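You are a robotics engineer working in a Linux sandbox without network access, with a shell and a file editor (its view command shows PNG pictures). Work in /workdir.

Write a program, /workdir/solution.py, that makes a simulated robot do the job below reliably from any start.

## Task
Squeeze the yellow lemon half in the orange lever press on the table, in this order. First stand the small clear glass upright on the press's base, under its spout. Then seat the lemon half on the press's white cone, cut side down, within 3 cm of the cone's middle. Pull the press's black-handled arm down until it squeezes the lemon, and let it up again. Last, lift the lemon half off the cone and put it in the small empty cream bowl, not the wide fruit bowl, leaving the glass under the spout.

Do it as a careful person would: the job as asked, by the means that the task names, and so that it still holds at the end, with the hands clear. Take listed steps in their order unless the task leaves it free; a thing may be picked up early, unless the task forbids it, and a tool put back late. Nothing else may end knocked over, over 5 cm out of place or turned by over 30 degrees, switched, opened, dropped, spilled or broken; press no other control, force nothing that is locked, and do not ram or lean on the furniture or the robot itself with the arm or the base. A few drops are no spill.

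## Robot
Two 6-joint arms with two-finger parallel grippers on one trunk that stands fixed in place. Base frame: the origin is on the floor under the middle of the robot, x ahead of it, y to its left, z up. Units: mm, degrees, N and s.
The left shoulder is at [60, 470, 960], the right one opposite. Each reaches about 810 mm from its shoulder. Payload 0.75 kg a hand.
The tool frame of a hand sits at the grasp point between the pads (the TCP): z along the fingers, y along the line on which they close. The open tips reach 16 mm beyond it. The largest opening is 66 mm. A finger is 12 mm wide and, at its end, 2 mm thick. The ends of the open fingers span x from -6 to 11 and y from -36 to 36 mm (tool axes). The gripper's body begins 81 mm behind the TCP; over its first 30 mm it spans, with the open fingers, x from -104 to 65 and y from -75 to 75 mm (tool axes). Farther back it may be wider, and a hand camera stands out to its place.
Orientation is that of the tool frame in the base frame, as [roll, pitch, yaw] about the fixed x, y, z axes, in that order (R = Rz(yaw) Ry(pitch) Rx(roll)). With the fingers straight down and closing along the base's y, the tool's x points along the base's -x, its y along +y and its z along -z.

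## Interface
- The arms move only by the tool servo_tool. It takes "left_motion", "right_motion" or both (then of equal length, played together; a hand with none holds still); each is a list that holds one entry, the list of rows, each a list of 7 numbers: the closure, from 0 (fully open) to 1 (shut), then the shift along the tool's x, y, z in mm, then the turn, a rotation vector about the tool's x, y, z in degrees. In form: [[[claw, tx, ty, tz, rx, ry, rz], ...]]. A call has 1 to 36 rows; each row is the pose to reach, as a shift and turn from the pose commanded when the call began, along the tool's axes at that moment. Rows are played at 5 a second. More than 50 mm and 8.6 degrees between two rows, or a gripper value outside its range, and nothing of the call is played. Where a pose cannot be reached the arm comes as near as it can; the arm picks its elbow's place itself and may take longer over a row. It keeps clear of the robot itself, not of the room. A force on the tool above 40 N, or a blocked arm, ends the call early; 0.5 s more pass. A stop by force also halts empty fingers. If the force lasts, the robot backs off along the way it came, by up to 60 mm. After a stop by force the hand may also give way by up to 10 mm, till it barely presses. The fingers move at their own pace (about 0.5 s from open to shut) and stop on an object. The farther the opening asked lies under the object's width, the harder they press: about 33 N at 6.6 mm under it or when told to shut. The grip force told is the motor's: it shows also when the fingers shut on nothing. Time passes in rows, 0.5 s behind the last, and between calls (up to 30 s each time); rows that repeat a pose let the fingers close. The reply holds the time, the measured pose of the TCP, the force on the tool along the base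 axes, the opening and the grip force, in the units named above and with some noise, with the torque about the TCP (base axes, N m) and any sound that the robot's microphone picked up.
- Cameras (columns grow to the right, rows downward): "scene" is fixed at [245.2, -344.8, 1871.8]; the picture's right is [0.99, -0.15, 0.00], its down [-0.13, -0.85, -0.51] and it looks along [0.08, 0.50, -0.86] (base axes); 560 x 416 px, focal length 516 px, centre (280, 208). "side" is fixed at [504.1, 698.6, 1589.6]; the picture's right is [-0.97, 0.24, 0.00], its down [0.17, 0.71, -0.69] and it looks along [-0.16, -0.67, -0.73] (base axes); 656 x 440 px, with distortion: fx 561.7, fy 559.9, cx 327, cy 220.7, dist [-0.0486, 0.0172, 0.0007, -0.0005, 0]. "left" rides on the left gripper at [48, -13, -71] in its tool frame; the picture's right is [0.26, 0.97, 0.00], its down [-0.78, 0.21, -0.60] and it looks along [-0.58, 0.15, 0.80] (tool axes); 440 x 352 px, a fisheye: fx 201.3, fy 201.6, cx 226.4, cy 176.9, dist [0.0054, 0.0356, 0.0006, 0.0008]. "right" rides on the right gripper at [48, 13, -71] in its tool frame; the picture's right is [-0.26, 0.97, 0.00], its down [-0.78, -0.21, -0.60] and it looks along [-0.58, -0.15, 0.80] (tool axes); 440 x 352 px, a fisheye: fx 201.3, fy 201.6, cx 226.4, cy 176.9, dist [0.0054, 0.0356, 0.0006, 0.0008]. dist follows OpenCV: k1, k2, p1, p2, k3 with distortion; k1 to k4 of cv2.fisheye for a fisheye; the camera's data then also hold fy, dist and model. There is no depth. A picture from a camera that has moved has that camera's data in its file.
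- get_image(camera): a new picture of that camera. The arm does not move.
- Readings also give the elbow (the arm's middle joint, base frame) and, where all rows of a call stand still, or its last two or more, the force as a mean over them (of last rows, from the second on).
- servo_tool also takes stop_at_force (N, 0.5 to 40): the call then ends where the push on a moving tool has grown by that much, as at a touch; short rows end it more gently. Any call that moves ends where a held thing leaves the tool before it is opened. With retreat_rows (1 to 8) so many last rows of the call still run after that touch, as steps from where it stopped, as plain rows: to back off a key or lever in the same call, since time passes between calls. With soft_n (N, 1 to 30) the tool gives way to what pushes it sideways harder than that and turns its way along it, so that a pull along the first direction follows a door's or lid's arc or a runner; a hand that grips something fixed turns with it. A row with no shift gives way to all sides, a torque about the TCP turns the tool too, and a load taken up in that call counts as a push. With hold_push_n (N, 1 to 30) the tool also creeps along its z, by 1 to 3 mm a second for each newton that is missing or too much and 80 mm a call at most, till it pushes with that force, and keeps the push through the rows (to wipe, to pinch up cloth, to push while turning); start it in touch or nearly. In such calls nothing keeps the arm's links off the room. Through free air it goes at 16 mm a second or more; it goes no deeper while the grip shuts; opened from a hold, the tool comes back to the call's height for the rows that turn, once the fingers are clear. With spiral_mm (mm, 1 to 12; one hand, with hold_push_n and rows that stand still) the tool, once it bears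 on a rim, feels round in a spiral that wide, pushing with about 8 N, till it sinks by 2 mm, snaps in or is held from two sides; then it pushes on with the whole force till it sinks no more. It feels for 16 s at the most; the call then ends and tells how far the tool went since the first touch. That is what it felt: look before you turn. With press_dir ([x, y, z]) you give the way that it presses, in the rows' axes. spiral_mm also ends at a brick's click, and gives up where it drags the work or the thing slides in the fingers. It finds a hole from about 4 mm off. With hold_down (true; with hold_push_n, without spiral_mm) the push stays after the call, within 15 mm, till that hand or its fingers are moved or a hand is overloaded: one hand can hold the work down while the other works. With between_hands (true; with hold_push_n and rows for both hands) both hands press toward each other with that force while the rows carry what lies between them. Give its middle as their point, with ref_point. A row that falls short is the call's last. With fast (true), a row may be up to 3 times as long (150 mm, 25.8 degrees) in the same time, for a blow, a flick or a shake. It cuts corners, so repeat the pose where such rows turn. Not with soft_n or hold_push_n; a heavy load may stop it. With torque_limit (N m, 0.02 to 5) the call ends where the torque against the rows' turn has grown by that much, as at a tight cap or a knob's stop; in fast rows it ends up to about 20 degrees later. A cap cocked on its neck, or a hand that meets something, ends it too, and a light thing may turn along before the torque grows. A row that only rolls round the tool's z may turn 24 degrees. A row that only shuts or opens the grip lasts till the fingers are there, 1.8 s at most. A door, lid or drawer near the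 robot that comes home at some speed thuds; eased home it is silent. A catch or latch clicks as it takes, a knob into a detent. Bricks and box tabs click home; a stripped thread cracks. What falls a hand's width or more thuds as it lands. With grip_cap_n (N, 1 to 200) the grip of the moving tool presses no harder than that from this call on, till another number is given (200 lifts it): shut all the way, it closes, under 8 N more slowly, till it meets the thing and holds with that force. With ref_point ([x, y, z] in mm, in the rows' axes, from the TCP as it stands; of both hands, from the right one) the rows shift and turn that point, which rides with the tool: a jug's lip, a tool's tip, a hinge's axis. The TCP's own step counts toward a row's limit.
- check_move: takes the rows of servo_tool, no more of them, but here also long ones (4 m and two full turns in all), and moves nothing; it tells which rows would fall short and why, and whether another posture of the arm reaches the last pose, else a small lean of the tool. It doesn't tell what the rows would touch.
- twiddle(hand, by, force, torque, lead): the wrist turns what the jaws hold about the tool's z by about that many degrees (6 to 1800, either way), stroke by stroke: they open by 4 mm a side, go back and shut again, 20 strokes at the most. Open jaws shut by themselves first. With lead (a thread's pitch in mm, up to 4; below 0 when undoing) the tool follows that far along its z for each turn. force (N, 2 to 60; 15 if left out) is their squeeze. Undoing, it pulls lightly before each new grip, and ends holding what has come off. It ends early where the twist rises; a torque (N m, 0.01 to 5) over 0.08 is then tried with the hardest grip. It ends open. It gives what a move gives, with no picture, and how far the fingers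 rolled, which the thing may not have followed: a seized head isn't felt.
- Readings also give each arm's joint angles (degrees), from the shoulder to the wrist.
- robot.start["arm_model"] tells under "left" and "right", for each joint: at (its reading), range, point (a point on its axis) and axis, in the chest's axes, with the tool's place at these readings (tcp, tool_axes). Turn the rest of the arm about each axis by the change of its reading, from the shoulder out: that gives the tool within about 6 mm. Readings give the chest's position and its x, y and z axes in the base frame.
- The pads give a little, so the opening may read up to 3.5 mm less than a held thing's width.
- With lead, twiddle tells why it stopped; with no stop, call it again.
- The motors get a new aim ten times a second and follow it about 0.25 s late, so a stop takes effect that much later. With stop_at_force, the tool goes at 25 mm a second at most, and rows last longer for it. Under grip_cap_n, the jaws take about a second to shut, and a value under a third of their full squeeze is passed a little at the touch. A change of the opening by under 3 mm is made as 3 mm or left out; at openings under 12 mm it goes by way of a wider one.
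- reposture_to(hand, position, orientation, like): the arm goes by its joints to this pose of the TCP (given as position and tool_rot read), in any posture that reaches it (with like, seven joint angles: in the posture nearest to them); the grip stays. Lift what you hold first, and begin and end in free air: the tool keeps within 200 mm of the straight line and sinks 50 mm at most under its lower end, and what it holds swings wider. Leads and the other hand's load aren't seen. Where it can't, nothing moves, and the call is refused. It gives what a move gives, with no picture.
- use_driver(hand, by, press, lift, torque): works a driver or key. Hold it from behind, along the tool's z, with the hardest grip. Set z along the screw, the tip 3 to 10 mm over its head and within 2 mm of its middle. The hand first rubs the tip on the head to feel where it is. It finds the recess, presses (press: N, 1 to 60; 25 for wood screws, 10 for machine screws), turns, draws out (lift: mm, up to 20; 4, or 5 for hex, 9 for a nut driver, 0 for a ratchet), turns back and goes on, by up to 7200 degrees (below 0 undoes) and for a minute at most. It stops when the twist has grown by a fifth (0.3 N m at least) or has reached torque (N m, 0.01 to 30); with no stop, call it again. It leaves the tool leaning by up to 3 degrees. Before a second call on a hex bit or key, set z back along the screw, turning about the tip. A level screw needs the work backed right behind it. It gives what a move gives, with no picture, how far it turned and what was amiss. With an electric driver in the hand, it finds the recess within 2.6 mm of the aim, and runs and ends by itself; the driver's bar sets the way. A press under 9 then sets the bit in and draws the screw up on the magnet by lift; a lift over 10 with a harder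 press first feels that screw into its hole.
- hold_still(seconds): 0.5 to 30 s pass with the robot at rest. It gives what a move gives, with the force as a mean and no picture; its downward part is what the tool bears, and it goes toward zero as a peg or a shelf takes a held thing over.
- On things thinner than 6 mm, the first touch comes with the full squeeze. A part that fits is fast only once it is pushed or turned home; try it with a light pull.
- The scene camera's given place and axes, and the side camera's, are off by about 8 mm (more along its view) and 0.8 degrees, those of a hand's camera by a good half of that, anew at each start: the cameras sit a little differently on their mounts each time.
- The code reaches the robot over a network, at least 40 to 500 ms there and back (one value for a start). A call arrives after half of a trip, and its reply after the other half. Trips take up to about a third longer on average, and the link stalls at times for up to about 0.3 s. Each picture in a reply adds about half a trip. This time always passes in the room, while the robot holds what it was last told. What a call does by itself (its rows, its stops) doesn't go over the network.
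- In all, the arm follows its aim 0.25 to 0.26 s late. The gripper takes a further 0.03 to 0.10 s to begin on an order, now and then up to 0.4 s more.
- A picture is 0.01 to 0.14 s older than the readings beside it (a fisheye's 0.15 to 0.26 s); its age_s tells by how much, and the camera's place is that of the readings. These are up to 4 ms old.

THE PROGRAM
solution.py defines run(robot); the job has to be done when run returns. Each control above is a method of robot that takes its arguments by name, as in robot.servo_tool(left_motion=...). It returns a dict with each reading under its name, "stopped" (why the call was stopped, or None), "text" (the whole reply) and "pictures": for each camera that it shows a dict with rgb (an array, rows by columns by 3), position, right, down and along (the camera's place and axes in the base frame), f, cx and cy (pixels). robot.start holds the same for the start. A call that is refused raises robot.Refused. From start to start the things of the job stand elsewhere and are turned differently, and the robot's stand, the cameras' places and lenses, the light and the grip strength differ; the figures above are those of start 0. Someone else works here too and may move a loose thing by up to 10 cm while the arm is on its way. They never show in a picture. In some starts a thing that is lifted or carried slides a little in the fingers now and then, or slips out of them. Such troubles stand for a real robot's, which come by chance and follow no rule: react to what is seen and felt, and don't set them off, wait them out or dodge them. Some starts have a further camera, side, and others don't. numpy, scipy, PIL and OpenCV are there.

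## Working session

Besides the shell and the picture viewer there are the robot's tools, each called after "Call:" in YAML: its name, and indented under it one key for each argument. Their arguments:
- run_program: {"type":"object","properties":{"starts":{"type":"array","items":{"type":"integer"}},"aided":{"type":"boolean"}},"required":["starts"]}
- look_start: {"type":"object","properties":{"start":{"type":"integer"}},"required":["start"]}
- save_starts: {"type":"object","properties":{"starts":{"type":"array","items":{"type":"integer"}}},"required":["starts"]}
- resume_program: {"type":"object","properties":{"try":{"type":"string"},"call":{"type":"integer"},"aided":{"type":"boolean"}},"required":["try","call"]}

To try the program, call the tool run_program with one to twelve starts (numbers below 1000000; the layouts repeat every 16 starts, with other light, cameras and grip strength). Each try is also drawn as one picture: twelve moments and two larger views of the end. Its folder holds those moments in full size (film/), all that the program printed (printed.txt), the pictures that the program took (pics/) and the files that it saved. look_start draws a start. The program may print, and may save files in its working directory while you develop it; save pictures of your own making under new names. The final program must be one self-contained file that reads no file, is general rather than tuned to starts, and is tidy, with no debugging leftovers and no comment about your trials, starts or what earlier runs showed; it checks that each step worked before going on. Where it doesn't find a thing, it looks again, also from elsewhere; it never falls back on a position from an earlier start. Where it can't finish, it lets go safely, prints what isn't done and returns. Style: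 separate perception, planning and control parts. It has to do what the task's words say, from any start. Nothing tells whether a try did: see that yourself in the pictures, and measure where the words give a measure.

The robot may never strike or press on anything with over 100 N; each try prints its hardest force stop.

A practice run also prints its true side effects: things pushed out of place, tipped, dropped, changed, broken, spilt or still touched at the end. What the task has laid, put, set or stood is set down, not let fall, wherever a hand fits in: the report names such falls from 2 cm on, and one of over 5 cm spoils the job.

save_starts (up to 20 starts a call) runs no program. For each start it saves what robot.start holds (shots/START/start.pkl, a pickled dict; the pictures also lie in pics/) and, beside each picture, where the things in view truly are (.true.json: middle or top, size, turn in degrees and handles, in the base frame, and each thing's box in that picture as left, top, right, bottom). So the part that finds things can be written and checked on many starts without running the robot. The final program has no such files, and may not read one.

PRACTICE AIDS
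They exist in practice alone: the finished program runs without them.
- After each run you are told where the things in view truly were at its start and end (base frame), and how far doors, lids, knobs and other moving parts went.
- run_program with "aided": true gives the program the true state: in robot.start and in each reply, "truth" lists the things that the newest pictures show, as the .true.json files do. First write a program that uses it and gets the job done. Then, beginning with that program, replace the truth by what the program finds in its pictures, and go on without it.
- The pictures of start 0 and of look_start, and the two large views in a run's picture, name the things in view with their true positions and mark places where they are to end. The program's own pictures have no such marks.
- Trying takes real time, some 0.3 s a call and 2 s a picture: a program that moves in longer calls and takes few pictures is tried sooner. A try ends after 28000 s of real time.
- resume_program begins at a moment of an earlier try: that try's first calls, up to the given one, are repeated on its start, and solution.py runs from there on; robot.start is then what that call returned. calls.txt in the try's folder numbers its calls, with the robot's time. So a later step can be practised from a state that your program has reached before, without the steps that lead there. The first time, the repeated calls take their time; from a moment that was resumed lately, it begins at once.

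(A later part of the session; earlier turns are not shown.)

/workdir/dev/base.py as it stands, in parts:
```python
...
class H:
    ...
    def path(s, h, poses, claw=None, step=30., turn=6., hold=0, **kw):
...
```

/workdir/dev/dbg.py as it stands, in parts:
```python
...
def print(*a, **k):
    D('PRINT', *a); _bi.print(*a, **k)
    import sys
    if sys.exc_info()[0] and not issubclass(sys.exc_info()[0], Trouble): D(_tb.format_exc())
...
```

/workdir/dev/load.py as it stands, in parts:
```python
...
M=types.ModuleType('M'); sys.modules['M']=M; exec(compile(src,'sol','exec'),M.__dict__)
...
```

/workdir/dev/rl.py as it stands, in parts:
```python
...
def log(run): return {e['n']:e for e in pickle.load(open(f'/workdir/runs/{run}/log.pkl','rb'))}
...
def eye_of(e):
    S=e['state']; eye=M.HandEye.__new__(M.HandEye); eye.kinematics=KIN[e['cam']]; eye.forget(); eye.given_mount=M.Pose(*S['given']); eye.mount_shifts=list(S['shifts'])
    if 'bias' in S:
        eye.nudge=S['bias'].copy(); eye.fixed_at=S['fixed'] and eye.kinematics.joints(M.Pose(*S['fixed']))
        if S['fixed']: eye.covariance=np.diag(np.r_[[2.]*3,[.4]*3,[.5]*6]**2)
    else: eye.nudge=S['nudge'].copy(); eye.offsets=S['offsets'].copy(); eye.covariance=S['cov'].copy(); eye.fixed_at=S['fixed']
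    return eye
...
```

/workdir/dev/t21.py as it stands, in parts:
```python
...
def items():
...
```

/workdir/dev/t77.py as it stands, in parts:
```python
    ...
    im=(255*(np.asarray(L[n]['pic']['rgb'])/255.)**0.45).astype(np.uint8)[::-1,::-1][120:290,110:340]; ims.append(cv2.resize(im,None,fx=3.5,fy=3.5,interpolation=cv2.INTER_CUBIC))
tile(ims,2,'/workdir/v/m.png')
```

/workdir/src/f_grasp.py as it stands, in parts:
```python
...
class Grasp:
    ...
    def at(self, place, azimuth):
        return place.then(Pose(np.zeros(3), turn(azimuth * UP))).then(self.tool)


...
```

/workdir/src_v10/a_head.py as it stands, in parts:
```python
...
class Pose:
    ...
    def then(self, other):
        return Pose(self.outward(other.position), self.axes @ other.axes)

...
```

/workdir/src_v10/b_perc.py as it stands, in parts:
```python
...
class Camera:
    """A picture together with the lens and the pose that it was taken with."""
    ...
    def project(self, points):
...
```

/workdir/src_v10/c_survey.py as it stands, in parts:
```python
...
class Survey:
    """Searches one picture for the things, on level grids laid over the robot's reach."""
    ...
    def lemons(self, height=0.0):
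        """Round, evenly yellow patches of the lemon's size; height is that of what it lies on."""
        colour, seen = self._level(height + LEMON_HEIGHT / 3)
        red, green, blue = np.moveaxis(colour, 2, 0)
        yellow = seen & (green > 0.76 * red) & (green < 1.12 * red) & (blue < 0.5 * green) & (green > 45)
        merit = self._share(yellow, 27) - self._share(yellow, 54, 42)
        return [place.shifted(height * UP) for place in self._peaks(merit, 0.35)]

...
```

View /workdir/runs/036_start437/film.png

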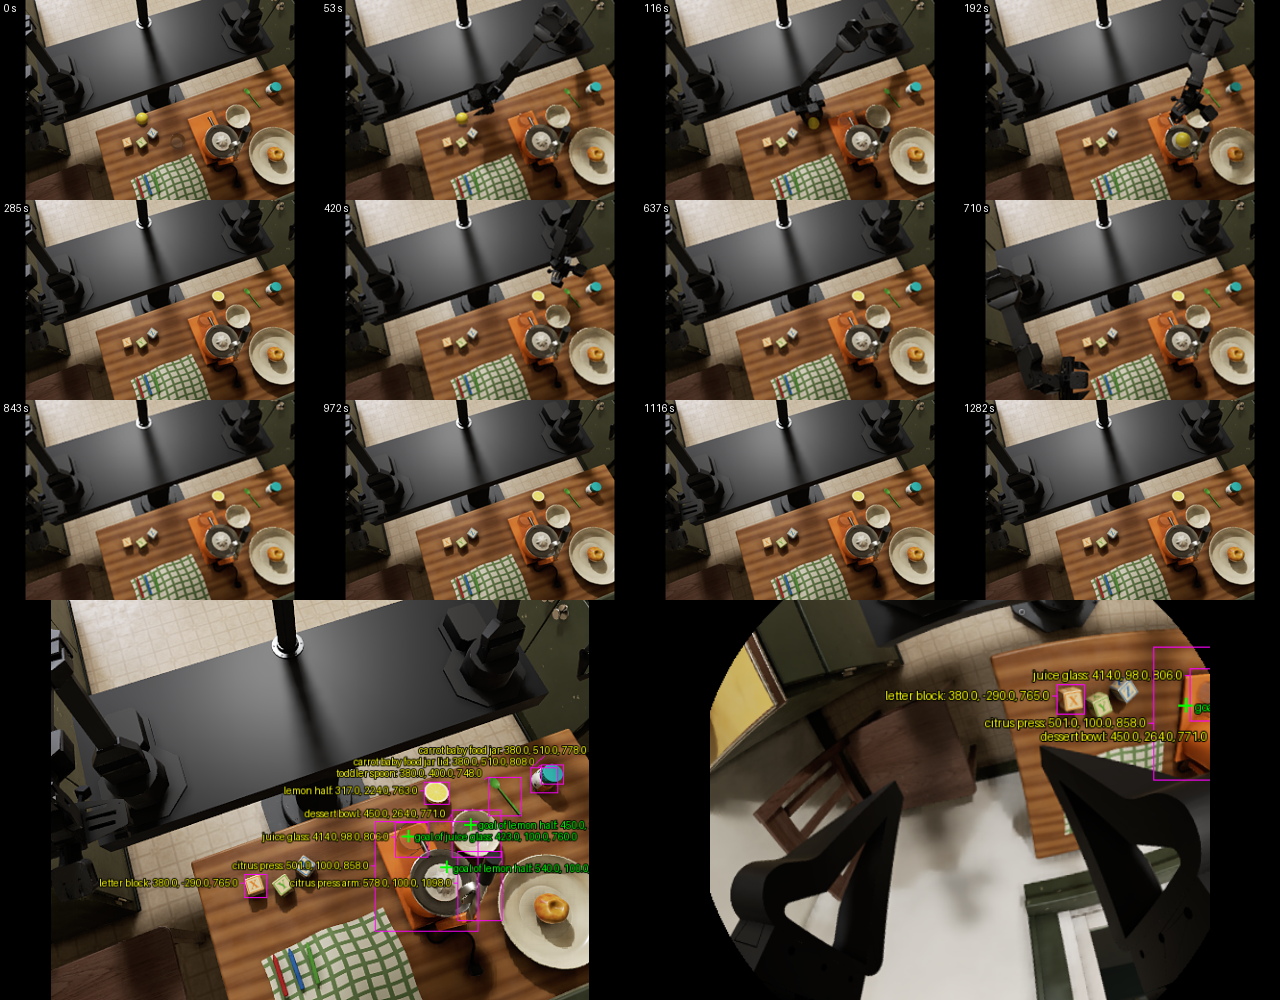

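```bash
cd /workdir && cat src/c_survey.py src/d_track.py; cat dev/rl.py
```

```text
# ======================================================================================
# Perception: finding the things in a whole picture
# ======================================================================================

class Survey:
    """Searches one picture for the things, on level grids laid over the robot's reach."""

    CELL = 3.0
    XS, YS = np.arange(150.0, 900.0, CELL), np.arange(-650.0, 850.0, CELL)

    def __init__(self, camera, hidden=None):
        self.camera, self.hidden = camera, hidden
        self.grid = np.stack(np.meshgrid(self.XS, self.YS, indexing="ij"), -1)
        colour, seen = self._level(0.0)
        red, green, blue = np.moveaxis(colour, 2, 0)
        saturation = (red - blue) / (red + blue + 20)
        warm = seen & (red > 45) & (saturation > 0.33) & (red - green > 0.35 * (red - blue)) & (green > blue)
        count, labels, stats, _ = cv2.connectedComponentsWithStats(self._opened(warm, 9).astype(np.uint8))
        self.table = self.bare = np.zeros(seen.shape, bool)
        self.wood, self.corners = np.array([140.0, 85.0, 40.0]), np.zeros((0, 2))
        if count > 1:
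            areas = stats[1:, cv2.CC_STAT_AREA]
            self.bare = np.isin(labels, 1 + np.flatnonzero(areas > 0.2 * areas.max()))
            self.wood = np.median(colour[self.bare], 0)
            top = self._opened(self.bare & (saturation > 0.75 * np.median(saturation[self.bare])), 15)
            hull = cv2.convexHull(np.argwhere(top if top.any() else self.bare)[:, ::-1].astype(np.int32))
            self.table = cv2.fillConvexPoly(np.zeros(seen.shape, np.uint8), hull, 1).astype(bool)
            self.corners = self.grid[hull[:, 0, 1], hull[:, 0, 0]]

    def _level(self, height):
        """The picture as it falls on the level plane at height above the table."""
        points = np.concatenate([self.grid, np.full(self.grid.shape[:2] + (1,), TABLE_Z + height)], -1)
        pixels = self.camera.project(points).astype(np.float32)
        seen = self.camera.frames(pixels, 1) & (self.camera.pose.inward(points)[..., 2] > 0)
        colour = cv2.remap(self.camera.rgb, pixels[..., 0], pixels[..., 1], cv2.INTER_LINEAR)
        return cv2.GaussianBlur(colour, (0, 0), 0.7), seen

    def _kernel(self, outer, inner=0.0):
        reach = int(outer / self.CELL)
        radius = np.hypot(*np.mgrid[-reach:reach + 1, -reach:reach + 1]) * self.CELL
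        return ((radius <= outer) & (radius >= inner)).astype(np.uint8)

    def _opened(self, mask, radius):
        return cv2.morphologyEx(mask.astype(np.uint8), cv2.MORPH_OPEN, self._kernel(radius)).astype(bool)

    def _share(self, mask, outer, inner=0.0):
        kernel = self._kernel(outer, inner).astype(np.float32)
        return cv2.filter2D(mask.astype(np.float32), -1, kernel / kernel.sum(), borderType=cv2.BORDER_CONSTANT)

    def _read(self, grid, places):
        cells = np.rint((places[..., :2] - self.grid[0, 0]) / self.CELL).astype(int)
        return grid[tuple(np.clip(cells, 0, np.array(grid.shape) - 1).T)]

    def _peaks(self, merit, least, count=3):
        """Places on or right beside the table where merit peaks, the best first."""
        merit = np.where(self._share(self.table, 30) > 0.15, cv2.GaussianBlur(merit, (0, 0), 1.0), -1.0)
        places = []
        while len(places) < count and merit.max() > least:
            place = self.grid[np.unravel_index(merit.argmax(), merit.shape)]
            places.append(Pose(np.r_[place, TABLE_Z]))
            merit[np.linalg.norm(self.grid - place, axis=-1) < 45] = -1.0
        return places

    def _pale(self, height):
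        colour, seen = self._level(height)
        red, green, blue = np.moveaxis(colour, 2, 0)
        return seen & (green > 0.8 * red) & (blue > 0.45 * red) & (green < 1.12 * red) & (green > 0.9 * self.wood[1])

    def _orange(self, height):
        colour, seen = self._level(height)
        return seen & (colour[..., 0] - colour[..., 1] > 1.45 * (self.wood[0] - self.wood[1]))

    def _fitted(self, shape, pose, spread):
        """The pose of an upright thing, slid and turned until its outline fits the picture."""
        def moved(values):
            return pose.nudged(np.r_[values[:2], 0, 0, 0, values[2]])
        fit = EdgeFitter(lambda values: (self.camera, outline_at(shape, moved(values), self.camera)),
                         spread, self.hidden).solve(guesses=1, tries=400)
        return moved(fit.values), fit

    def press(self):
        """The white cone in its dark funnel, with the orange plate on one side."""
        pale = self._pale(DISC_TOP)
        bright = self._level(DISC_TOP)[0][..., 2]
        merit = self._share(pale, 36) * np.clip(1 - self._share(bright, 58, 46) / (self._share(bright, 36) + 1), 0, 1)
        plate = self._share(self._orange(PLATE_TOP), 45)
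        best = None
        for place in self._peaks(merit, 0.15):
            cover = self._read(plate, place.position + STAND[0] * heading_ring(90))
            yaw = 4.0 * gaussian_filter1d(cover, 2, mode="wrap").argmax()
            for lean in (-12, 0, 12):
                pose, fit = self._fitted(press_outline, Pose(place.position, turn((yaw + lean) * UP)), [5, 5, 8])
                if fit.agrees(35, 0.4) and (best is None or fit.score > best[0]):
                    best = fit.score, pose

    def lemons(self, height=0.0):
        """Round, evenly yellow patches of the lemon's size; height is that of what it lies on."""
        colour, seen = self._level(height + LEMON_HEIGHT / 3)
        red, green, blue = np.moveaxis(colour, 2, 0)
        yellow = seen & (green > 0.76 * red) & (green < 1.12 * red) & (blue < 0.5 * green) & (green > 45)
        merit = self._share(yellow, 27) - self._share(yellow, 54, 42)
        return [place.shifted(height * UP) for place in self._peaks(merit, 0.35)]

    def bowls(self):
        """Pale discs of the small bowl's size; the fruit bowl is pale beyond that size too."""
        pale = self._pale(BOWL_HEIGHT)
        merit = self._share(pale, 56, 34) - self._share(pale, 82, 68)
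        fits = [self._fitted(bowl_outline, place, [6, 6, 0.01]) for place in self._peaks(merit, 0.45)]
        return [Pose(pose.position) for pose, fit in fits if fit.agrees(18, 1.27 - self._read(merit, pose.position))]

    def glasses(self):
        """Places where the wood's colour is veiled in grey over a glass's height, the likeliest first."""
        wood = (self.wood[0] - self.wood[2]) / (self.wood[0] + self.wood[2] + 20)
        inside, around = [], []
        for height, radius in ((5, 22), (45, 26), (85, 30)):
            colour, seen = self._level(height)
            red, green, blue = np.moveaxis(colour, 2, 0)
            saturation = (red - blue) / (red + blue + 20) / wood
            brightness = green / self.wood[1]
            wooden = (red - green > 0.4 * (red - blue)) & (red - green < 0.8 * (red - blue))
            veiled = seen & wooden & (saturation > 0.2) & (brightness > 0.35) & (brightness < 1.45)
            veil = veiled * np.clip((0.9 - saturation) / 0.15, 0, 1)
            inside.append(self._share(veil, radius))
            around.append(self._share(veil, 70, 52))
        merit = (np.mean(inside, 0) - np.mean(around, 0)) * (self._share(self.table, 40) > 0.8)
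        likelihood, found = merit + 0.5 * self._share(self.bare, 100, 60), []
        for place in self._peaks(merit, 0.25, 5):
            pose, fit = self._fitted(glass_outline, place, [5, 5, 0.01])
            found.append((self._read(likelihood, place.position) + fit.share, Pose(pose.position)))
        return [place for _, place in sorted(found, key=lambda entry: -entry[0])[:3]]

    def clutter(self):
        """Places a little above the table where something paler or cooler than its wood shows."""
        colour, seen = self._level(20.0)
        red, green, blue = np.moveaxis(colour, 2, 0)
        weights = cv2.GaussianBlur(self.bare.astype(np.float32), (0, 0), 15) + 0.02
        wood = (cv2.GaussianBlur(colour * self.bare[..., None], (0, 0), 15) + 0.02 * self.wood) / weights[..., None]
        paler = blue > wood[..., 2] + 0.28 * self.wood[0]
        cooler = (red - green < 0.38 * (red - blue)) & (colour.max(2) > 50)
        other = (seen & self.table & (paler | cooler)).astype(np.uint8)
        other = self._opened(cv2.morphologyEx(other, cv2.MORPH_CLOSE, self._kernel(9)), 9)
        places = self.grid[::3, ::3][other[::3, ::3]]
        return np.c_[places, np.full(len(places), TABLE_Z + 20)]

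    def free_spots(self):
        """Places with a hand's width of bare wood around them."""
        free = self._share(self.bare, 48) > 0.98
        return [Pose(np.r_[place, TABLE_Z]) for place in self.grid[::8, ::8][free[::8, ::8]]]

    def candidates(self, name):
        return {"glass": self.glasses, "lemon": self.lemons, "bowl": self.bowls}[name]()


# ======================================================================================
# Perception: what a hand's camera tells
# ======================================================================================

class HandEye:
    """How a hand's camera sits on it, and where the hand truly is at given readings.

    Each joint reads a little wrong, which explains most of the difference.  A nudge of the whole hand takes up
    the rest, and drifts as the arm moves.  A Kalman filter learns both from the views of the press.
    """

    SPREAD = np.array([14.0, 14.0, 3.0, 0.4, 0.4, 0.4, 1.4, 0.5, 0.5, 2.0, 2.0, 2.0])
    DRIFT_AT_REST, DRIFT_ON_A_WAY = np.repeat([0.9, 0.2], 3), np.repeat([2.5, 0.45], 3)

    def __init__(self, kinematics, read, picture):
        self.kinematics = kinematics
        self.given_mount = read.inverse().then(Camera(picture).pose)
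        self.mount_shifts = []
        self.forget()

    def forget(self):
        self.nudge, self.offsets = np.zeros(6), np.zeros(6)
        self.covariance, self.fixed_at = np.diag(self.SPREAD ** 2), None

    @property
    def mount(self):
        return self.given_mount.shifted(np.median(self.mount_shifts or [np.zeros(3)], 0))

    def pose(self, joints):
        return self.kinematics.pose(joints + self.offsets).nudged(self.nudge)

    def joints(self, pose):
        return self.kinematics.joints(pose.nudged(-self.nudge)) - self.offsets

    def _expected(self, joints):
        """How the true pose depends on the nudge and the offsets, and their covariance after the last way."""
        pose, covariance = self.pose(joints), self.covariance.copy()
        slopes = np.c_[np.eye(6), np.transpose([pose.nudge_to(self.pose(joints + step)) for step in np.eye(6)])]
        way = 0.0 if self.fixed_at is None else min(self.pose(self.fixed_at).steps_to(pose, 150, 30), 1.0)
        covariance[:6, :6] += np.diag(self.DRIFT_AT_REST ** 2 + way * self.DRIFT_ON_A_WAY ** 2)
        return slopes, covariance

    def doubt(self, joints):
        """The covariance of the hand's true pose."""
        slopes, covariance = self._expected(joints)
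        return slopes @ covariance @ slopes.T

    def learn(self, joints, seen, seen_doubt):
        """Takes in the true pose that a view has shown."""
        (slopes, covariance), doubt = self._expected(joints), self.doubt(joints)
        gain = covariance @ slopes.T @ np.linalg.inv(doubt)
        self.offsets = self.offsets + gain[6:] @ self.pose(joints).nudge_to(seen)
        self.nudge = self.kinematics.pose(joints + self.offsets).nudge_to(seen)
        self.covariance, self.fixed_at = covariance - gain @ (doubt - seen_doubt) @ gain.T, joints


class HandView:
    """One picture of a hand's camera.  Making it updates what is known of the hand's mount and errors.

    lemon is where the lemon is expected in the tool's frame, or None; it may hide other things.
    """

    SHAPES = {"glass": glass_outline, "lemon": lemon_outline, "bowl": bowl_outline}
    SHARES = {"glass": (0.44, 0.55), "lemon": (0.55, 0.78), "bowl": (0.55, 0.7)}    # of an outline: enough, and sure

    def __init__(self, eye, picture, opening, press, lemon):
        self.eye, self.opening, self.press, self.lemon = eye, opening, press, lemon
        self.picture = Camera(picture)
        self.read = self.picture.pose.then(eye.given_mount.inverse())
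        self.joints = eye.kinematics.joints(self.read)
        if opening > FULL_OPENING - 2 and (lemon is None or np.linalg.norm(lemon.position) > 70):
            self._fit_fingers()
        self.sees_press = self._fit_press()

    @property
    def tool(self):
        return self.eye.pose(self.joints)

    @property
    def camera(self):
        return self.picture.at(self.tool.then(self.eye.mount))

    def _hider(self, press=False, lemon=False):
        """Tells which samples the fingers hide and, if asked, the press and the lemon."""
        mount = self.eye.mount

        def hidden(camera, outline):
            points = mount.outward(camera.pose.inward(outline.points))
            covered = behind_fingers(points, mount.position, self.opening)
            if lemon and self.lemon is not None:
                covered |= behind_lemon(self.lemon.inward(points), self.lemon.inward(mount.position))
            if press:
                covered |= behind_press(self.press.inward(outline.points), self.press.inward(camera.pose.position))
            return covered
        return hidden

    def _fit_fingers(self):
        fingers = finger_outline(self.opening)
        fit = EdgeFitter(lambda shift: (self.picture.at(self.eye.given_mount.shifted(shift)), fingers),
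                         [7, 6, 7]).solve(guesses=6, tries=3000)
        if fit.agrees(38, 0.7):
            self.eye.mount_shifts.append(fit.values)

    def _fit_press(self):
        tool, mount, root = self.tool, self.eye.mount, np.linalg.cholesky(self.eye.doubt(self.joints))

        def scene(values):
            camera = self.picture.at(tool.nudged(root @ values).then(mount))
            return camera, outline_at(press_outline, self.press, camera)
        fitter = EdgeFitter(scene, np.ones(6), self._hider(lemon=True))
        fit = fitter.solve(guesses=4, tries=4000)
        if not fit.agrees(40 if self.eye.fixed_at is None else 16, 0.55):
            return False
        fit = fitter.refine(fit.values, exact=True)
        self.eye.learn(self.joints, tool.nudged(root @ fit.values), root @ fit.covariance @ root.T)
        return True

    def locate(self, name, place, spread, strict=False):
        """Where an upright thing near place stands, as this hand has to reach for it; None if it is not there."""
        camera, shape = self.camera, self.SHAPES[name]
        height_spread = 1.5 if self.sees_press else np.sqrt(self.eye.doubt(self.joints)[2, 2])
        fitter = EdgeFitter(lambda shift: (camera, outline_at(shape, place.shifted(shift), camera)),
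                            [spread, spread, height_spread], self._hider(press=True, lemon=name != "lemon"))
        fit = fitter.solve()
        if not fit.agrees(30 if strict else 14, self.SHARES[name][strict]):
            return None
        if name != "glass":
            fit = fitter.refine(fit.values, exact=True)
        self.eye.nudge[2] -= fit.values[2]
        return place.shifted(fit.values * [1, 1, 0])

    def search(self, name, place):
        """Like locate, but also farther away, for a thing that has been moved, and for a lemon on its dome."""
        def around(spot, spread):
            if name != "lemon":
                return self.locate(name, spot, spread)
            return (self.locate(name, spot, spread, strict=True) or self._lemon_on_dome(spot, spread)
                    or self.locate(name, spot, spread))
        found = around(place, 10.0)
        if found is None:
            for candidate in Survey(self.camera, self._hider(lemon=name != "lemon")).candidates(name):
                if found is None and candidate.distance(place) < 150:
                    found = around(candidate, 12.0)
        return found

    def _lemon_on_dome(self, place, spread):
        """The lemon with its cut face up, if much of it shows and it rests on what is at place."""
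        expected = Pose(place.position + LEMON_HEIGHT * UP, OVERTURN)
        seen = self.lemon_pose([expected], spread, 12.0, agreement=(45, 0.6))
        return seen if seen is not None and abs(seen.position[2] - expected.position[2]) < 10 else None

    def lemon_pose(self, guesses, shift=3.0, lean=6.0, agreement=(20, 0.6)):
        """The place and lean of the lemon, starting from the guess that fits best; None if none does."""
        camera, spin = self.camera, turn((azimuth_of(self.tool.axes[:, 1]) - 90) * UP)
        shape = functools.partial(lemon_outline, squash=LEMON_SQUASH * (self.opening < 2 * LEMON_RADIUS))

        def moved(guess, values):
            middle = Pose(guess.outward(LEMON_MIDDLE), turn_onto(guess.axes[:, 2]) @ spin)
            return middle.then(Pose(values[:3], turn([*values[3:], 0]))).then(Pose(-LEMON_MIDDLE))

        def attempt(guess):
            fitter = EdgeFitter(lambda values: (camera, outline_at(shape, moved(guess, values), camera)),
                                [shift] * 3 + [lean] * 2, self._hider(press=True))
            return fitter.solve(guesses=2, tries=1000), fitter, guess
        fit, fitter, guess = max(map(attempt, guesses), key=lambda result: result[0].score)
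        if not fit.agrees(*agreement):
            return None
        pose = moved(guess, fitter.refine(fit.values, exact=True).values)
        return Pose(pose.position, turn_onto(pose.axes[:, 2]))

    def lemon_on_press(self):
        """The lemon on the cone, or leaning in the funnel on whichever side; None if it is on neither."""
        leaning = [Pose(self.press.position + radius * outward + height * UP, turn(38 * np.cross(UP, outward)))
                   for radius, height in ((32, 171), (14, 182)) for outward in heading_ring(12)]
        return (self.lemon_pose([Pose(self.press.outward(CONE_TOP * UP))], lean=3.0)
                or self.lemon_pose(leaning, 6.0, 9.0))

    def cone_top(self):
        """The top of the cone by its white disc alone, which is the most exact from close by; None if it is hidden."""
        camera = self.camera
        fit = EdgeFitter(lambda shift: (camera, outline_at(disc_outline, self.press.shifted(shift), camera)),
                         [1.5] * 3, self._hider(lemon=True)).refine(np.zeros(3), exact=True)
        return self.press.outward(CONE_TOP * UP) + fit.values if fit.agrees(25, 0.55) else None


import pickle, numpy as np, io, cv2, copy
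from load import M
from geo import tile, press_truth
np.set_printoptions(precision=1,suppress=True,linewidth=200)
def log(run): return {e['n']:e for e in pickle.load(open(f'/workdir/runs/{run}/log.pkl','rb'))}
_st=pickle.load(open('/workdir/shots/0/start.pkl','rb'))
KIN={h:M.Kinematics(_st['arm_model'][h],np.array(_st['chest position'])) for h in ('left','right')}
def eye_of(e):
    S=e['state']; eye=M.HandEye.__new__(M.HandEye); eye.kinematics=KIN[e['cam']]; eye.forget(); eye.given_mount=M.Pose(*S['given']); eye.mount_shifts=list(S['shifts'])
    if 'bias' in S:
        eye.nudge=S['bias'].copy(); eye.fixed_at=S['fixed'] and eye.kinematics.joints(M.Pose(*S['fixed']))
        if S['fixed']: eye.covariance=np.diag(np.r_[[2.]*3,[.4]*3,[.5]*6]**2)
    else: eye.nudge=S['nudge'].copy(); eye.offsets=S['offsets'].copy(); eye.covariance=S['cov'].copy(); eye.fixed_at=S['fixed']
    return eye
def view(e,eye=None):
    S=e['state']; return M.HandView(eye or eye_of(e),e['pic'],S['opening'],M.Pose(*S['press']),S.get('lemon') and M.Pose(*S['lemon']))
```

```bash
cd /workdir && cat src/a_head.py; sed -n 1,140p src/b_perc.py
```

```text
"""Squeeze a lemon half in a lever press.

The file has four parts: the shapes of the things, perception, planning and control.
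Lengths are in mm and angles in degrees.  The "world" is the base frame, anchored to the press:
whenever a hand's camera sees the press, it tells how far that hand lies from its readings.
"""
import copy
import functools
import itertools
from dataclasses import dataclass, field, replace

import cv2
import numpy as np
from scipy.ndimage import gaussian_filter, gaussian_filter1d, map_coordinates
from scipy.spatial import cKDTree
from scipy.spatial.transform import Rotation

# ======================================================================================
# Shapes and geometry
# ======================================================================================

TABLE_Z = 745.0
UP = np.array([0.0, 0.0, 1.0])
OVERTURN = np.diag([-1.0, 1.0, -1.0])

# The press in its own frame: the origin is on the table under the cone, x points to the post.
PLATE_FRONT, PLATE_BACK, PLATE_SIDE, PLATE_EDGE, PLATE_TOP = -170.4, 71.0, 68.9, 14.3, 15.5
FUNNEL_RADIUS, FUNNEL_FLOOR, FUNNEL_TOP = 72.0, 152.0, 171.0
DISC_RADIUS, DISC_BOTTOM, DISC_TOP, CONE_TOP = 39.75, 162.6, 167.65, 188.0
BODY_LOW_RADIUS, BODY_HIGH_RADIUS, BAND_RADIUS, BAND_TOP = 59.55, 55.5, 62.6, 149.2
POST_FRONT, POST_BACK, POST_SIDE, POST_TOP = 74.9, 90.0, 15.2, 226.0
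STAND = np.array([-117.0, 0.0, PLATE_TOP])
PIVOT = np.array([82.0, 0.0, 231.0])
LEVER_REST, LEVER_ON_LEMON = 17.5, 79.0     # the lever's lean from the vertical
HANDLE_AT, LEVER_LENGTH = 208.0, 241.0
SPOUT_ROOT, SPOUT_TIP = np.array([-65.0, 0.0, 153.0]), np.array([-117.0, 0.0, 143.0])

GLASS_HEIGHT, GLASS_RIM, GLASS_FOOT = 90.5, 32.8, 27.1
GLASS_FLOOR, GLASS_FLOOR_RADIUS = 9.45, 26.9
LEMON_RADIUS, LEMON_HEIGHT, FLESH_RADIUS = 30.6, 36.3, 26.2
RIND_EDGE = 2.85                       # the rind ends this far above what the cut face rests on
LEMON_SQUASH = 1.2                      # how much narrower it is in the grip
LEMON_MIDDLE = 13.3 * UP                # its centre of mass
BOWL_RADIUS, BOWL_HEIGHT, BOWL_FLOOR = 59.7, 50.7, 7.5
BOWL_WALL = np.array([[0, 7.5], [27, 7.5], [43, 13.5], [51, 24], [55.5, 36], [57.5, 48.5]])   # radius, height

FULL_OPENING = 66.0
TIP_REACH = 16.0


def unit(vector):
    return vector / np.linalg.norm(vector, axis=-1, keepdims=True)


def turn(rotation_vector):
    """Rotation matrix of a rotation vector in degrees."""
    return cv2.Rodrigues(np.radians(np.asarray(rotation_vector, float)))[0]


def turn_vector(matrix):
    return np.degrees(cv2.Rodrigues(matrix)[0].ravel())


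def turn_onto(direction):
    """The shortest rotation that takes UP to direction; if that points down, after a half turn about y."""
    if direction[2] < 0:
        return turn_onto(-direction) @ OVERTURN
    axis = np.cross(UP, direction)
    return turn(axis * np.degrees(np.arctan2(np.linalg.norm(axis), direction[2])) / (np.linalg.norm(axis) + 1e-12))


def heading(azimuth):
    return np.array([np.cos(np.radians(azimuth)), np.sin(np.radians(azimuth)), 0.0])


def azimuth_of(vector):
    return np.degrees(np.arctan2(vector[1], vector[0]))


@dataclass
class Pose:
    position: np.ndarray
    axes: np.ndarray = field(default_factory=lambda: np.eye(3))

    def outward(self, points):
        """From this frame to its parent."""
        return np.asarray(points, float) @ self.axes.T + self.position

    def inward(self, points):
        return (np.asarray(points, float) - self.position) @ self.axes

    def then(self, other):
        return Pose(self.outward(other.position), self.axes @ other.axes)

    def inverse(self):
        return Pose(-self.position @ self.axes, self.axes.T)

    def shifted(self, shift):
        return Pose(self.position + shift, self.axes)

    def nudged(self, nudge):
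        """Shifted by nudge[:3] and turned about its own origin by nudge[3:], in parent axes."""
        return Pose(self.position + nudge[:3], turn(nudge[3:6]) @ self.axes)

    def drawn_back(self, distance):
        return self.shifted(-distance * self.axes[:, 2])

    def distance(self, other):
        return np.linalg.norm(self.position - other.position)

    @property
    def lean(self):
        """The angle between this frame's z and the vertical."""
        return np.degrees(np.arccos(np.clip(self.axes[2, 2], -1, 1)))

    @property
    def overturned(self):
        return self.axes[2, 2] < 0

    def nudge_to(self, other):
        return np.r_[other.position - self.position, turn_vector(other.axes @ self.axes.T)]

    def steps_to(self, other, shift, swing):
        """The way to other, counted in steps of that shift or that swing, whichever are more."""
        nudge = self.nudge_to(other)
        return max(np.linalg.norm(nudge[:3]) / shift, np.linalg.norm(nudge[3:]) / swing)


class Kinematics:
    """Joint angles: waist, rise of the upper arm, bend of the elbow, and roll, pitch and twist of the wrist."""

    LOW = np.array([-150.0, 11.0, 20.0, -166.0, 12.0, -168.0])
    HIGH = np.array([150.0, 160.0, 150.0, 166.0, 120.0, 168.0])
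    MARGIN_WEIGHTS = np.array([1.0, 2.0, 0.7, 0.7, 1.0, 0.7])
    TOOL_IN_HAND = np.array([[0.0, 0.0, 1.0], [0.0, 1.0, 0.0], [-1.0, 0.0, 0.0]])

    def __init__(self, model, chest):
        points = np.array(model["point"], float)
        self.shoulder = points[1] + chest
        self.upper = np.linalg.norm(points[3] - points[1])
        self.fore = np.linalg.norm(points[5] - points[3])
        self.hand = np.linalg.norm(model["tcp"] - points[5])

    @staticmethod
    def _forearm_axes(joints):
        return turn([0, 0, joints[0]]) @ turn([0, joints[2] - joints[1], 0])

    def elbow(self, joints):
        rise = np.radians(joints[1])
        return self.shoulder + self.upper * (np.cos(rise) * heading(joints[0]) + np.sin(rise) * UP)

    def pose(self, joints):
        forearm = self._forearm_axes(joints)
        hand = forearm @ turn([joints[3], 0, 0]) @ turn([0, joints[4], 0]) @ turn([joints[5], 0, 0])
        return Pose(self.elbow(joints) + self.fore * forearm[:, 0] + self.hand * hand[:, 0], hand @ self.TOOL_IN_HAND)

    def joints(self, pose):
        """The posture with the elbow up and the wrist pitched forward; stretched out if pose is too far."""
        reach = pose.position - self.hand * pose.axes[:, 2] - self.shoulder
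        cosine = (reach @ reach - self.upper ** 2 - self.fore ** 2) / (2 * self.upper * self.fore)
        bend = np.arccos(np.clip(cosine, -1, 1))
        rise = (np.arctan2(reach[2], np.hypot(reach[0], reach[1]))
                + np.arctan2(self.fore * np.sin(bend), self.upper + self.fore * np.cos(bend)))
        arm = [azimuth_of(reach), np.degrees(rise), np.degrees(bend)]
        wrist = self._forearm_axes(arm).T @ pose.axes @ self.TOOL_IN_HAND.T
        return np.r_[arm, np.degrees([np.arctan2(wrist[1, 0], -wrist[2, 0]), np.arccos(np.clip(wrist[0, 0], -1, 1)),
                                      np.arctan2(wrist[0, 1], wrist[0, 2])])]

    def margin(self, path):
        """How far a path of postures stays from the limits; below zero it cannot be followed."""
        path = np.atleast_2d(path)
        if len(path) > 1 and np.abs(np.diff(path, axis=0)).max() > 90:
            return -1.0
        return np.min(np.minimum(path - self.LOW, self.HIGH - path) * self.MARGIN_WEIGHTS)


# ======================================================================================
# Perception: cameras, outlines and fitting
# ======================================================================================

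ORANGE, WHITE, YELLOW, GREY, DARK = range(5)


class Camera:
    """A picture together with the lens and the pose that it was taken with."""

    def __init__(self, picture):
        self.rgb = np.asarray(picture["rgb"]).astype(np.float32)
        left, _, right = np.linalg.svd(np.array([picture[k] for k in ("right", "down", "along")], float).T)
        self.pose = Pose(np.array(picture["position"], float), left @ right)
        self.focal = np.array([picture["f"], picture.get("fy", picture["f"])], float)
        self.centre = np.array([picture["cx"], picture["cy"]], float)
        self.fisheye = picture.get("model") == "fisheye"
        self.dist = np.r_[np.asarray(picture.get("dist", []), float), np.zeros(5)]
        red, green, blue = np.moveaxis(self.rgb, 2, 0)
        shadow_gain = np.clip(200 / (cv2.blur(self.rgb.max(2), (5, 5)) + 20), 1.0, 2.2)
        self.channels = np.stack([red - green, 0.5 * blue, 0.7 * shadow_gain * (2 * green - red - blue),
                                  300 * (1 - (red - blue) / (red + blue + 20)), -self.rgb.max(2)])
        self.lit = cv2.blur(self.rgb.max(2), (3, 3)) > 24

    def at(self, pose):
        moved = copy.copy(self)
        moved.pose = pose
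        return moved

    def project(self, points):
        x, y, z = np.moveaxis(self.pose.inward(points), -1, 0)
        k = self.dist
        if self.fisheye:
            radius = np.hypot(x, y) + 1e-9
            angle = np.minimum(np.arctan2(radius, z), 1.6)
            scale = angle * np.polyval([k[3], k[2], k[1], k[0], 1.0], angle ** 2) / radius
            x, y = x * scale, y * scale
        else:
            x, y = np.clip(x / np.maximum(z, 1.0), -1.5, 1.5), np.clip(y / np.maximum(z, 1.0), -1.5, 1.5)
            square = x * x + y * y
            scale = np.polyval([k[4], k[1], k[0], 1.0], square)
            x, y = (x * scale + 2 * k[2] * x * y + k[3] * (square + 2 * x * x),
                    y * scale + 2 * k[3] * x * y + k[2] * (square + 2 * y * y))
        return np.stack([x, y], -1) * self.focal + self.centre

    def frames(self, pixels, margin=4):
        """Which pixels lie in the picture, and in the image circle of a fisheye."""
        height, width = self.lit.shape
        inside = np.all((pixels > margin) & (pixels < [width - 1 - margin, height - 1 - margin]), -1)
        if self.fisheye:
            inside &= np.linalg.norm((pixels - self.centre) / self.focal, axis=-1) < 1.08
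        return inside

    def look_up(self, image, pixels):
        rows = np.clip(np.rint(pixels[..., 1]).astype(int), 0, image.shape[0] - 1)
        columns = np.clip(np.rint(pixels[..., 0]).astype(int), 0, image.shape[1] - 1)
        return image[rows, columns]


@dataclass
class Outline:
    """Samples of a thing's visible edges; each sample's channel is higher inside than outside."""
    points: np.ndarray
    tangents: np.ndarray
    outwards: np.ndarray
    channels: np.ndarray
    shown: np.ndarray

    @staticmethod
    def join(parts):
        return Outline(*(np.concatenate([getattr(part, name) for part in parts])
                         for name in ("points", "tangents", "outwards", "channels", "shown")))

    def placed(self, pose):
        return Outline(pose.outward(self.points), self.tangents @ pose.axes.T,
                       self.outwards @ pose.axes.T, self.channels, self.shown.copy())


def straight_edge(start, end, count, outward, channel, shown=True):
    along = unit(np.subtract(end, start, dtype=float))
    return Outline(np.linspace(start, end, count), np.tile(along, (count, 1)),
                   np.tile(np.asarray(outward, float), (count, 1)), np.full(count, channel), np.full(count, shown))


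def round_edge(radius, height, count, channel):
    radial = heading_ring(count)
    return Outline(radius * radial + height * UP, np.cross(UP, radial), radial,
                   np.full(count, channel), np.full(count, True))


def heading_ring(count):
    angles = np.arange(count) * 2 * np.pi / count
    return np.c_[np.cos(angles), np.sin(angles), np.zeros(count)]


def cone_flanks(low, high, eye, count, channel):
    """The two silhouette lines of an upright cone between the circles (radius, height)."""
    radius = low[0] + (high[0] - low[0]) * (eye[2] - low[1]) / (high[1] - low[1])
    ratio = radius / (np.hypot(eye[0], eye[1]) + 1e-6)
    spread = np.degrees(np.arccos(np.clip(ratio, -1, 1)))
    sides = [heading(azimuth_of(eye) + sign * spread) for sign in (-1, 1)]
    return [straight_edge(low[0] * side + low[1] * UP, high[0] * side + high[1] * UP, count, side, channel,
                          abs(ratio) < 0.9) for side in sides]


def facing(outline, eye):
    """Positive where an edge's outward side is turned to the eye."""
    return np.sum(outline.outwards * unit(eye - outline.points), 1)


def press_outline(eye):
    """The press in its own frame, seen from eye."""
    top, side = PLATE_EDGE, PLATE_SIDE
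    plate = Outline.join([
        straight_edge([PLATE_FRONT, 8 - side, top], [PLATE_FRONT, side - 8, top], 16, [-1, 0, 0], ORANGE),
        straight_edge([PLATE_FRONT + 8, -side, top], [PLATE_BACK - 8, -side, top], 22, [0, -1, 0], ORANGE),
        straight_edge([PLATE_FRONT + 8, side, top], [PLATE_BACK - 8, side, top], 22, [0, 1, 0], ORANGE)])
    plate.shown = np.sum(plate.outwards * (eye - plate.points), 1) < 0.35 * (eye[2] - top)

    body = Outline.join(cone_flanks((BODY_LOW_RADIUS, 30.0), (BODY_HIGH_RADIUS, 120.0), eye, 10, ORANGE))
    behind = body.points + (body.points - eye) * ((body.points[:, 2] - top) / np.maximum(
        eye[2] - body.points[:, 2], 1.0))[:, None]
    body.shown &= (np.abs(behind[:, 1]) > side) | (behind[:, 0] > PLATE_BACK)

    distance = np.hypot(eye[0], eye[1])
    band = round_edge(BAND_RADIUS, BAND_TOP, 40, ORANGE)
    band.shown = ((band.outwards @ eye > 0.5 * distance) & (np.abs(band.points[:, 1]) > 14)
                  & (eye[2] - BAND_TOP < 1.2 * (distance - 66)))
    band.outwards[:] = UP

    post = []
    for sign in (-1, 1):
        x = POST_BACK if sign * eye[1] > POST_SIDE else POST_FRONT
        outward = [1 if x == POST_BACK else -1 if -sign * eye[1] > POST_SIDE else 0, sign, 0]
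        post.append(straight_edge([x, sign * POST_SIDE, 180], [x, sign * POST_SIDE, POST_TOP - 7], 8, outward, ORANGE))

    rest = Outline.join([plate, body, band] + post)
    rest.shown &= ~behind_press(rest.points, eye)
    return Outline.join([rest, disc_outline(eye, 48)])
```

```bash
cd /workdir/dev && cat load.py && cat > t82.py <<'EOF'
import glob, pickle, numpy as np, cv2, os
from load import M
from rl import log, eye_of
out=[]
for d in sorted(glob.glob('/workdir/runs/03[3-6]_start*')):
    run=os.path.basename(d)
    if not os.path.exists(d+'/log.pkl'): continue
    L=log(run); last=None; cnt={}
    for n,e in L.items():
        if e['kind']!='pic' or 'lemon half' not in e.get('fresh',()): continue
        t=e['truth']['lemon half']
        if t['tilt']<140 or t['centre'][2]>785: continue
        key=(e['cam'],tuple(t['centre']))
        if e['cam'] in('left','right'):
            if 'state' not in e: continue
            cam=M.Camera(e['pic']); 
            if np.linalg.norm(cam.pose.position-t['centre'])<200: continue
        cnt[key]=cnt.get(key,0)+1
        if cnt[key]>(1 if e['cam'] in('scene','side') else 3): continue
        pose=None
        if e['cam'] in('left','right'):
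            eye=eye_of(e); pose=M.Pose(*e['tool']).then(eye.mount); pose=(pose.position,pose.axes)
        out.append(dict(run=run,n=n,cam=e['cam'],pic=e['pic'],pose=pose,truth=t))
pickle.dump(out,open('over.pkl','wb')); print(len(out))
EOF
OMP_NUM_THREADS=1 python3 t82.py
cat > t83.py <<'EOF'
import pickle, numpy as np, cv2
from load import M
np.set_printoptions(precision=2,suppress=True,linewidth=200)
S=pickle.load(open('over.pkl','rb')); crops=[]
for s in S:
    cam=M.Camera(s['pic'])
    if s['pose']: cam=cam.at(M.Pose(*s['pose']))
    c=np.array(s['truth']['centre']); sv=M.Survey(cam); ls=sv.lemons()
    d=[round(float(np.linalg.norm(l.position[:2]-c[:2]))) for l in ls]
    l,t,r,b=s['truth']['box'] if 'box' in s['truth'] else (0,0,0,0)
    p=cam.project(c+[0,0,15]); x,y=int(p[0]),int(p[1])
    im=cv2.copyMakeBorder(s['pic']['rgb'],60,60,60,60,cv2.BORDER_CONSTANT)
    x=np.clip(x,0,cam.rgb.shape[1]); y=np.clip(y,0,cam.rgb.shape[0])
    cr=cv2.resize(im[y+30:y+90,x+30:x+90],(120,120),interpolation=cv2.INTER_NEAREST).copy()
    ok=bool(d) and d[0]<35
    cv2.putText(cr,str(len(crops)),(2,12),0,0.4,(0,255,0) if ok else (255,0,255),1); crops.append(cr)
    print(len(crops)-1,s['run'],s['n'],s['cam'],c,d, '' if ok else 'MISS')
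while len(crops)%11: crops.append(crops[0]*0)
cv2.imwrite('/workdir/v/m.png',np.vstack([np.hstack(crops[i:i+11]) for i in range(0,len(crops),11)])[...,::-1])
EOF
OMP_NUM_THREADS=1 python3 t83.py
```

```text
import glob, sys, types
src=''.join(open(f).read() for f in sorted(glob.glob('/workdir/src/*.py')))
M=types.ModuleType('M'); sys.modules['M']=M; exec(compile(src,'sol','exec'),M.__dict__)
open('/workdir/dev/sol_all.txt','w').write(src)
69
0 033_start1 22 left [507. 561. 763.] [32] 
1 033_start2 41 left [540. 733.  18.] [] MISS
2 033_start2 43 left [540. 733.  18.] [] MISS
3 033_start2 47 left [540. 733.  18.] [911] MISS
4 033_start2 49 scene [540. 733.  18.] [] MISS
5 033_start2 50 side [540. 733.  18.] [] MISS
6 033_start4 87 left [562. 546. 763.] [30] 
7 035_start4006 70 left [329. 386. 763.] [] MISS
8 035_start4006 72 left [329. 386. 763.] [] MISS
9 035_start4006 74 left [329. 386. 763.] [] MISS
10 035_start4006 128 right [329. 386. 763.] [] MISS
11 035_start4006 130 right [329. 386. 763.] [] MISS
12 035_start4006 172 scene [329. 386. 763.] [4] 
13 036_start433 40 left [384.  48. 763.] [26] 
14 036_start433 42 scene [384.  48. 763.] [4] 
15 036_start433 44 right [384.  48. 763.] [18] 
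16 036_start433 51 left [384.  48. 763.] [28] 
17 036_start433 138 left [483. 454. 763.] [7] 
18 036_start433 140 scene [483. 454. 763.] [9] 
19 036_start433 144 left [483. 454. 763.] [18] 
20 036_start433 160 left [381. 326. 770.] [14] 
21 036_start433 162 left [381. 326. 770.] [22] 
22 036_start434 42 left [336. 157. 763.] [9, 341] 
23 036_start434 44 scene [336. 157. 763.] [19] 
24 036_start434 138 left [428. -14. 763.] [13, 162] 
25 036_start434 140 scene [428. -14. 763.] [18] 
26 036_start434 168 left [400. 325. 770.] [19] 
27 036_start434 170 left [400. 325. 770.] [18] 
28 036_start435 44 left [534. 276. 763.] [13] 
29 036_start435 46 scene [534. 276. 763.] [2] 
30 036_start435 139 left [320.  82. 763.] [12] 
31 036_start435 141 scene [320.  82. 763.] [6] 
32 036_start435 162 left [371. 319. 770.] [13] 
33 036_start435 164 left [371. 319. 770.] [10] 
34 036_start437 114 left [317. 224. 763.] [] MISS
35 036_start437 116 scene [317. 224. 763.] [] MISS
36 036_start437 117 side [317. 224. 763.] [] MISS
37 036_start437 119 left [317. 224. 763.] [] MISS
38 036_start437 121 left [317. 224. 763.] [] MISS
39 036_start437 126 right [317. 224. 763.] [] MISS
40 036_start437 128 right [317. 224. 763.] [] MISS
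41 036_start437 130 right [317. 224. 763.] [] MISS
42 036_start440 53 left [404.  22. 763.] [37] MISS
43 036_start440 55 scene [404.  22. 763.] [21] 
44 036_start440 152 left [478. 439. 763.] [21] 
45 036_start440 154 scene [478. 439. 763.] [18] 
46 036_start440 182 left [434. 318. 770.] [23] 
47 036_start440 184 left [434. 318. 770.] [34] 
48 036_start442 45 left [318. 141. 763.] [7] 
49 036_start442 47 scene [318. 141. 763.] [] MISS
50 036_start442 48 side [318. 141. 763.] [26] 
51 036_start442 141 left [312.  57. 763.] [9, 244] 
52 036_start442 143 scene [312.  57. 763.] [22] 
53 036_start442 164 left [468. 336. 770.] [24] 
54 036_start442 166 left [468. 336. 770.] [20] 
55 036_start445 41 left [488. 479. 763.] [] MISS
56 036_start445 43 scene [488. 479. 763.] [26] 
57 036_start445 148 left [390.  -7. 763.] [] MISS
58 036_start445 150 scene [390.  -7. 763.] [22] 
59 036_start445 166 left [390.  -7. 763.] [37] MISS
60 036_start445 187 left [311.  38. 763.] [17] 
61 036_start445 203 left [437. 317. 770.] [17, 47] 
62 036_start445 205 left [437. 317. 770.] [23] 
63 036_start447 42 left [460. 343. 763.] [28] 
64 036_start447 44 scene [460. 343. 763.] [34] 
65 036_start447 136 left [351.  17. 763.] [9] 
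66 036_start447 138 scene [351.  17. 763.] [29] 
67 036_start447 158 left [360. 308. 770.] [42] MISS
68 036_start447 160 left [360. 308. 770.] [31] 
```

View /workdir/v/m.png

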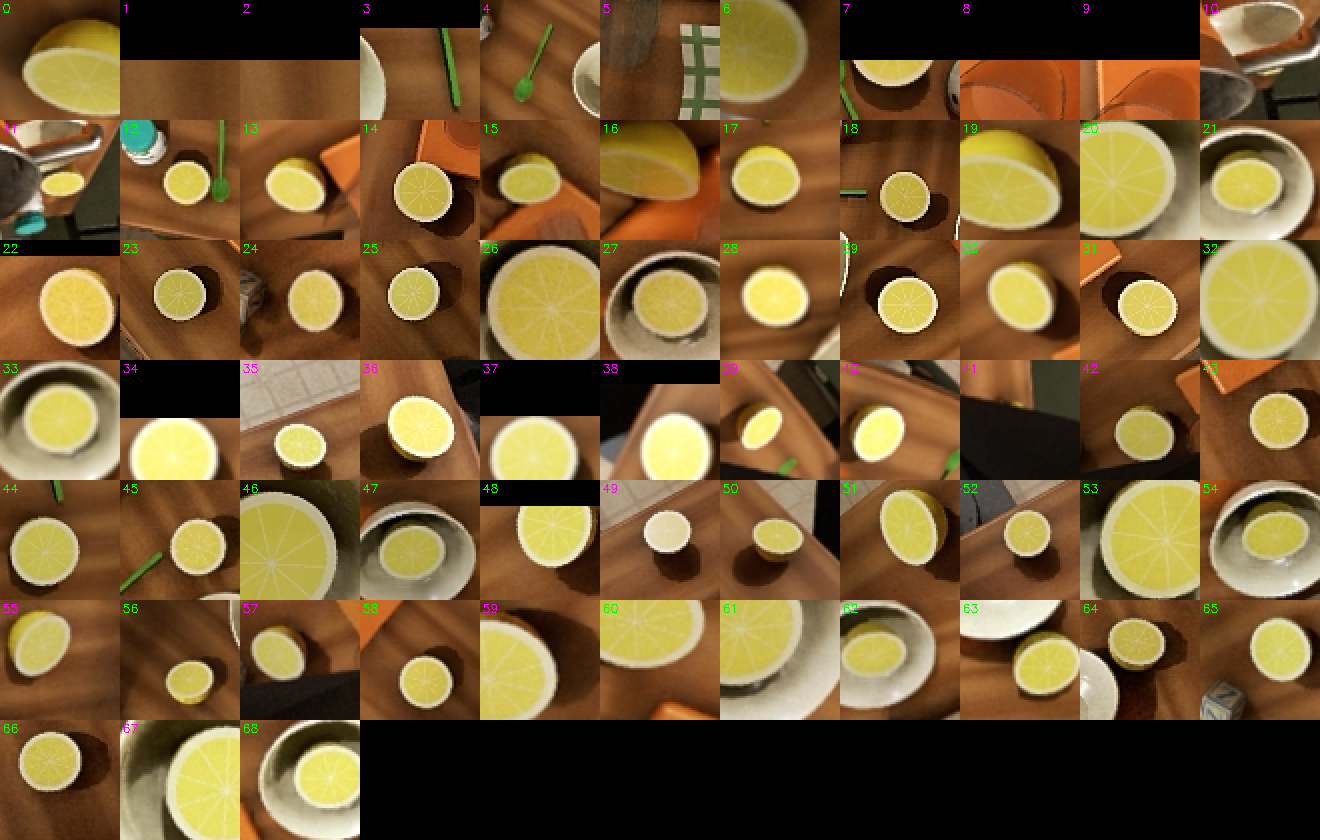

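```bash
cd /workdir/dev && ls ../shots | wc -l && ls ../shots/0 ../shots/0/pics 2>/dev/null | head -20 && cat ed.py && python3 - <<'EOF'
import json,glob
f=glob.glob('/workdir/shots/0/**/*scene*.true.json',recursive=True)[0]; print(f); print(open(f).read()[:900])
EOF
```

```text
77
../shots/0:
pics
start.pkl

../shots/0/pics:
000_left.json
000_left.png
000_left.true.json
000_right.json
000_right.png
000_right.true.json
000_scene.json
000_scene.png
000_scene.true.json
000_side.json
000_side.png
000_side.true.json
def sub(f, a, b, n=1):
    f = '/workdir/src/' + f
    s = open(f).read(); assert s.count(a) >= 1, (f, a); assert n != 1 or s.count(a) == 1, (f, a, s.count(a)); open(f, 'w').write(s.replace(a, b))
/workdir/shots/0/pics/000_scene.true.json
{"time_s": 0.0, "things": [{"name": "juice glass", "centre": [418.0, -98.0, 790.0], "size": [68.0, 66.0, 90.0], "yaw": -31.0, "tilt": 0, "foot_top_z": [745.0, 835.0], "box": [336, 339, 372, 381]}, {"name": "juice spout stand", "top": [373.0, 100.0, 760.0], "size": [80.0, 80.0], "yaw": -90.0}, {"name": "lemon half", "centre": [287.0, -57.0, 763.0], "size": [62.0, 62.0, 36.0], "yaw": -178.0, "tilt": 0, "foot_top_z": [745.0, 781.0], "box": [272, 342, 300, 372]}, {"name": "citrus press", "centre": [451.0, 100.0, 858.0], "size": [144.0, 262.0, 226.0], "yaw": -90.0, "tilt": 0, "foot_top_z": [745.0, 971.0], "box": [286, 214, 424, 315]}, {"name": "citrus press arm", "centre": [528.0, 100.0, 1098.0], "handles": [[507.0, 100.0, 1178.0]], "moves": "turns", "axis": [0.0, -1.0, 0.0], "pivot": [572.0, 100.0, 976.0], "now": -0.0, "shut_open": [0.0, 78.0], "box": [397, 156, 422, 228]}, {"name": "dessert
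```

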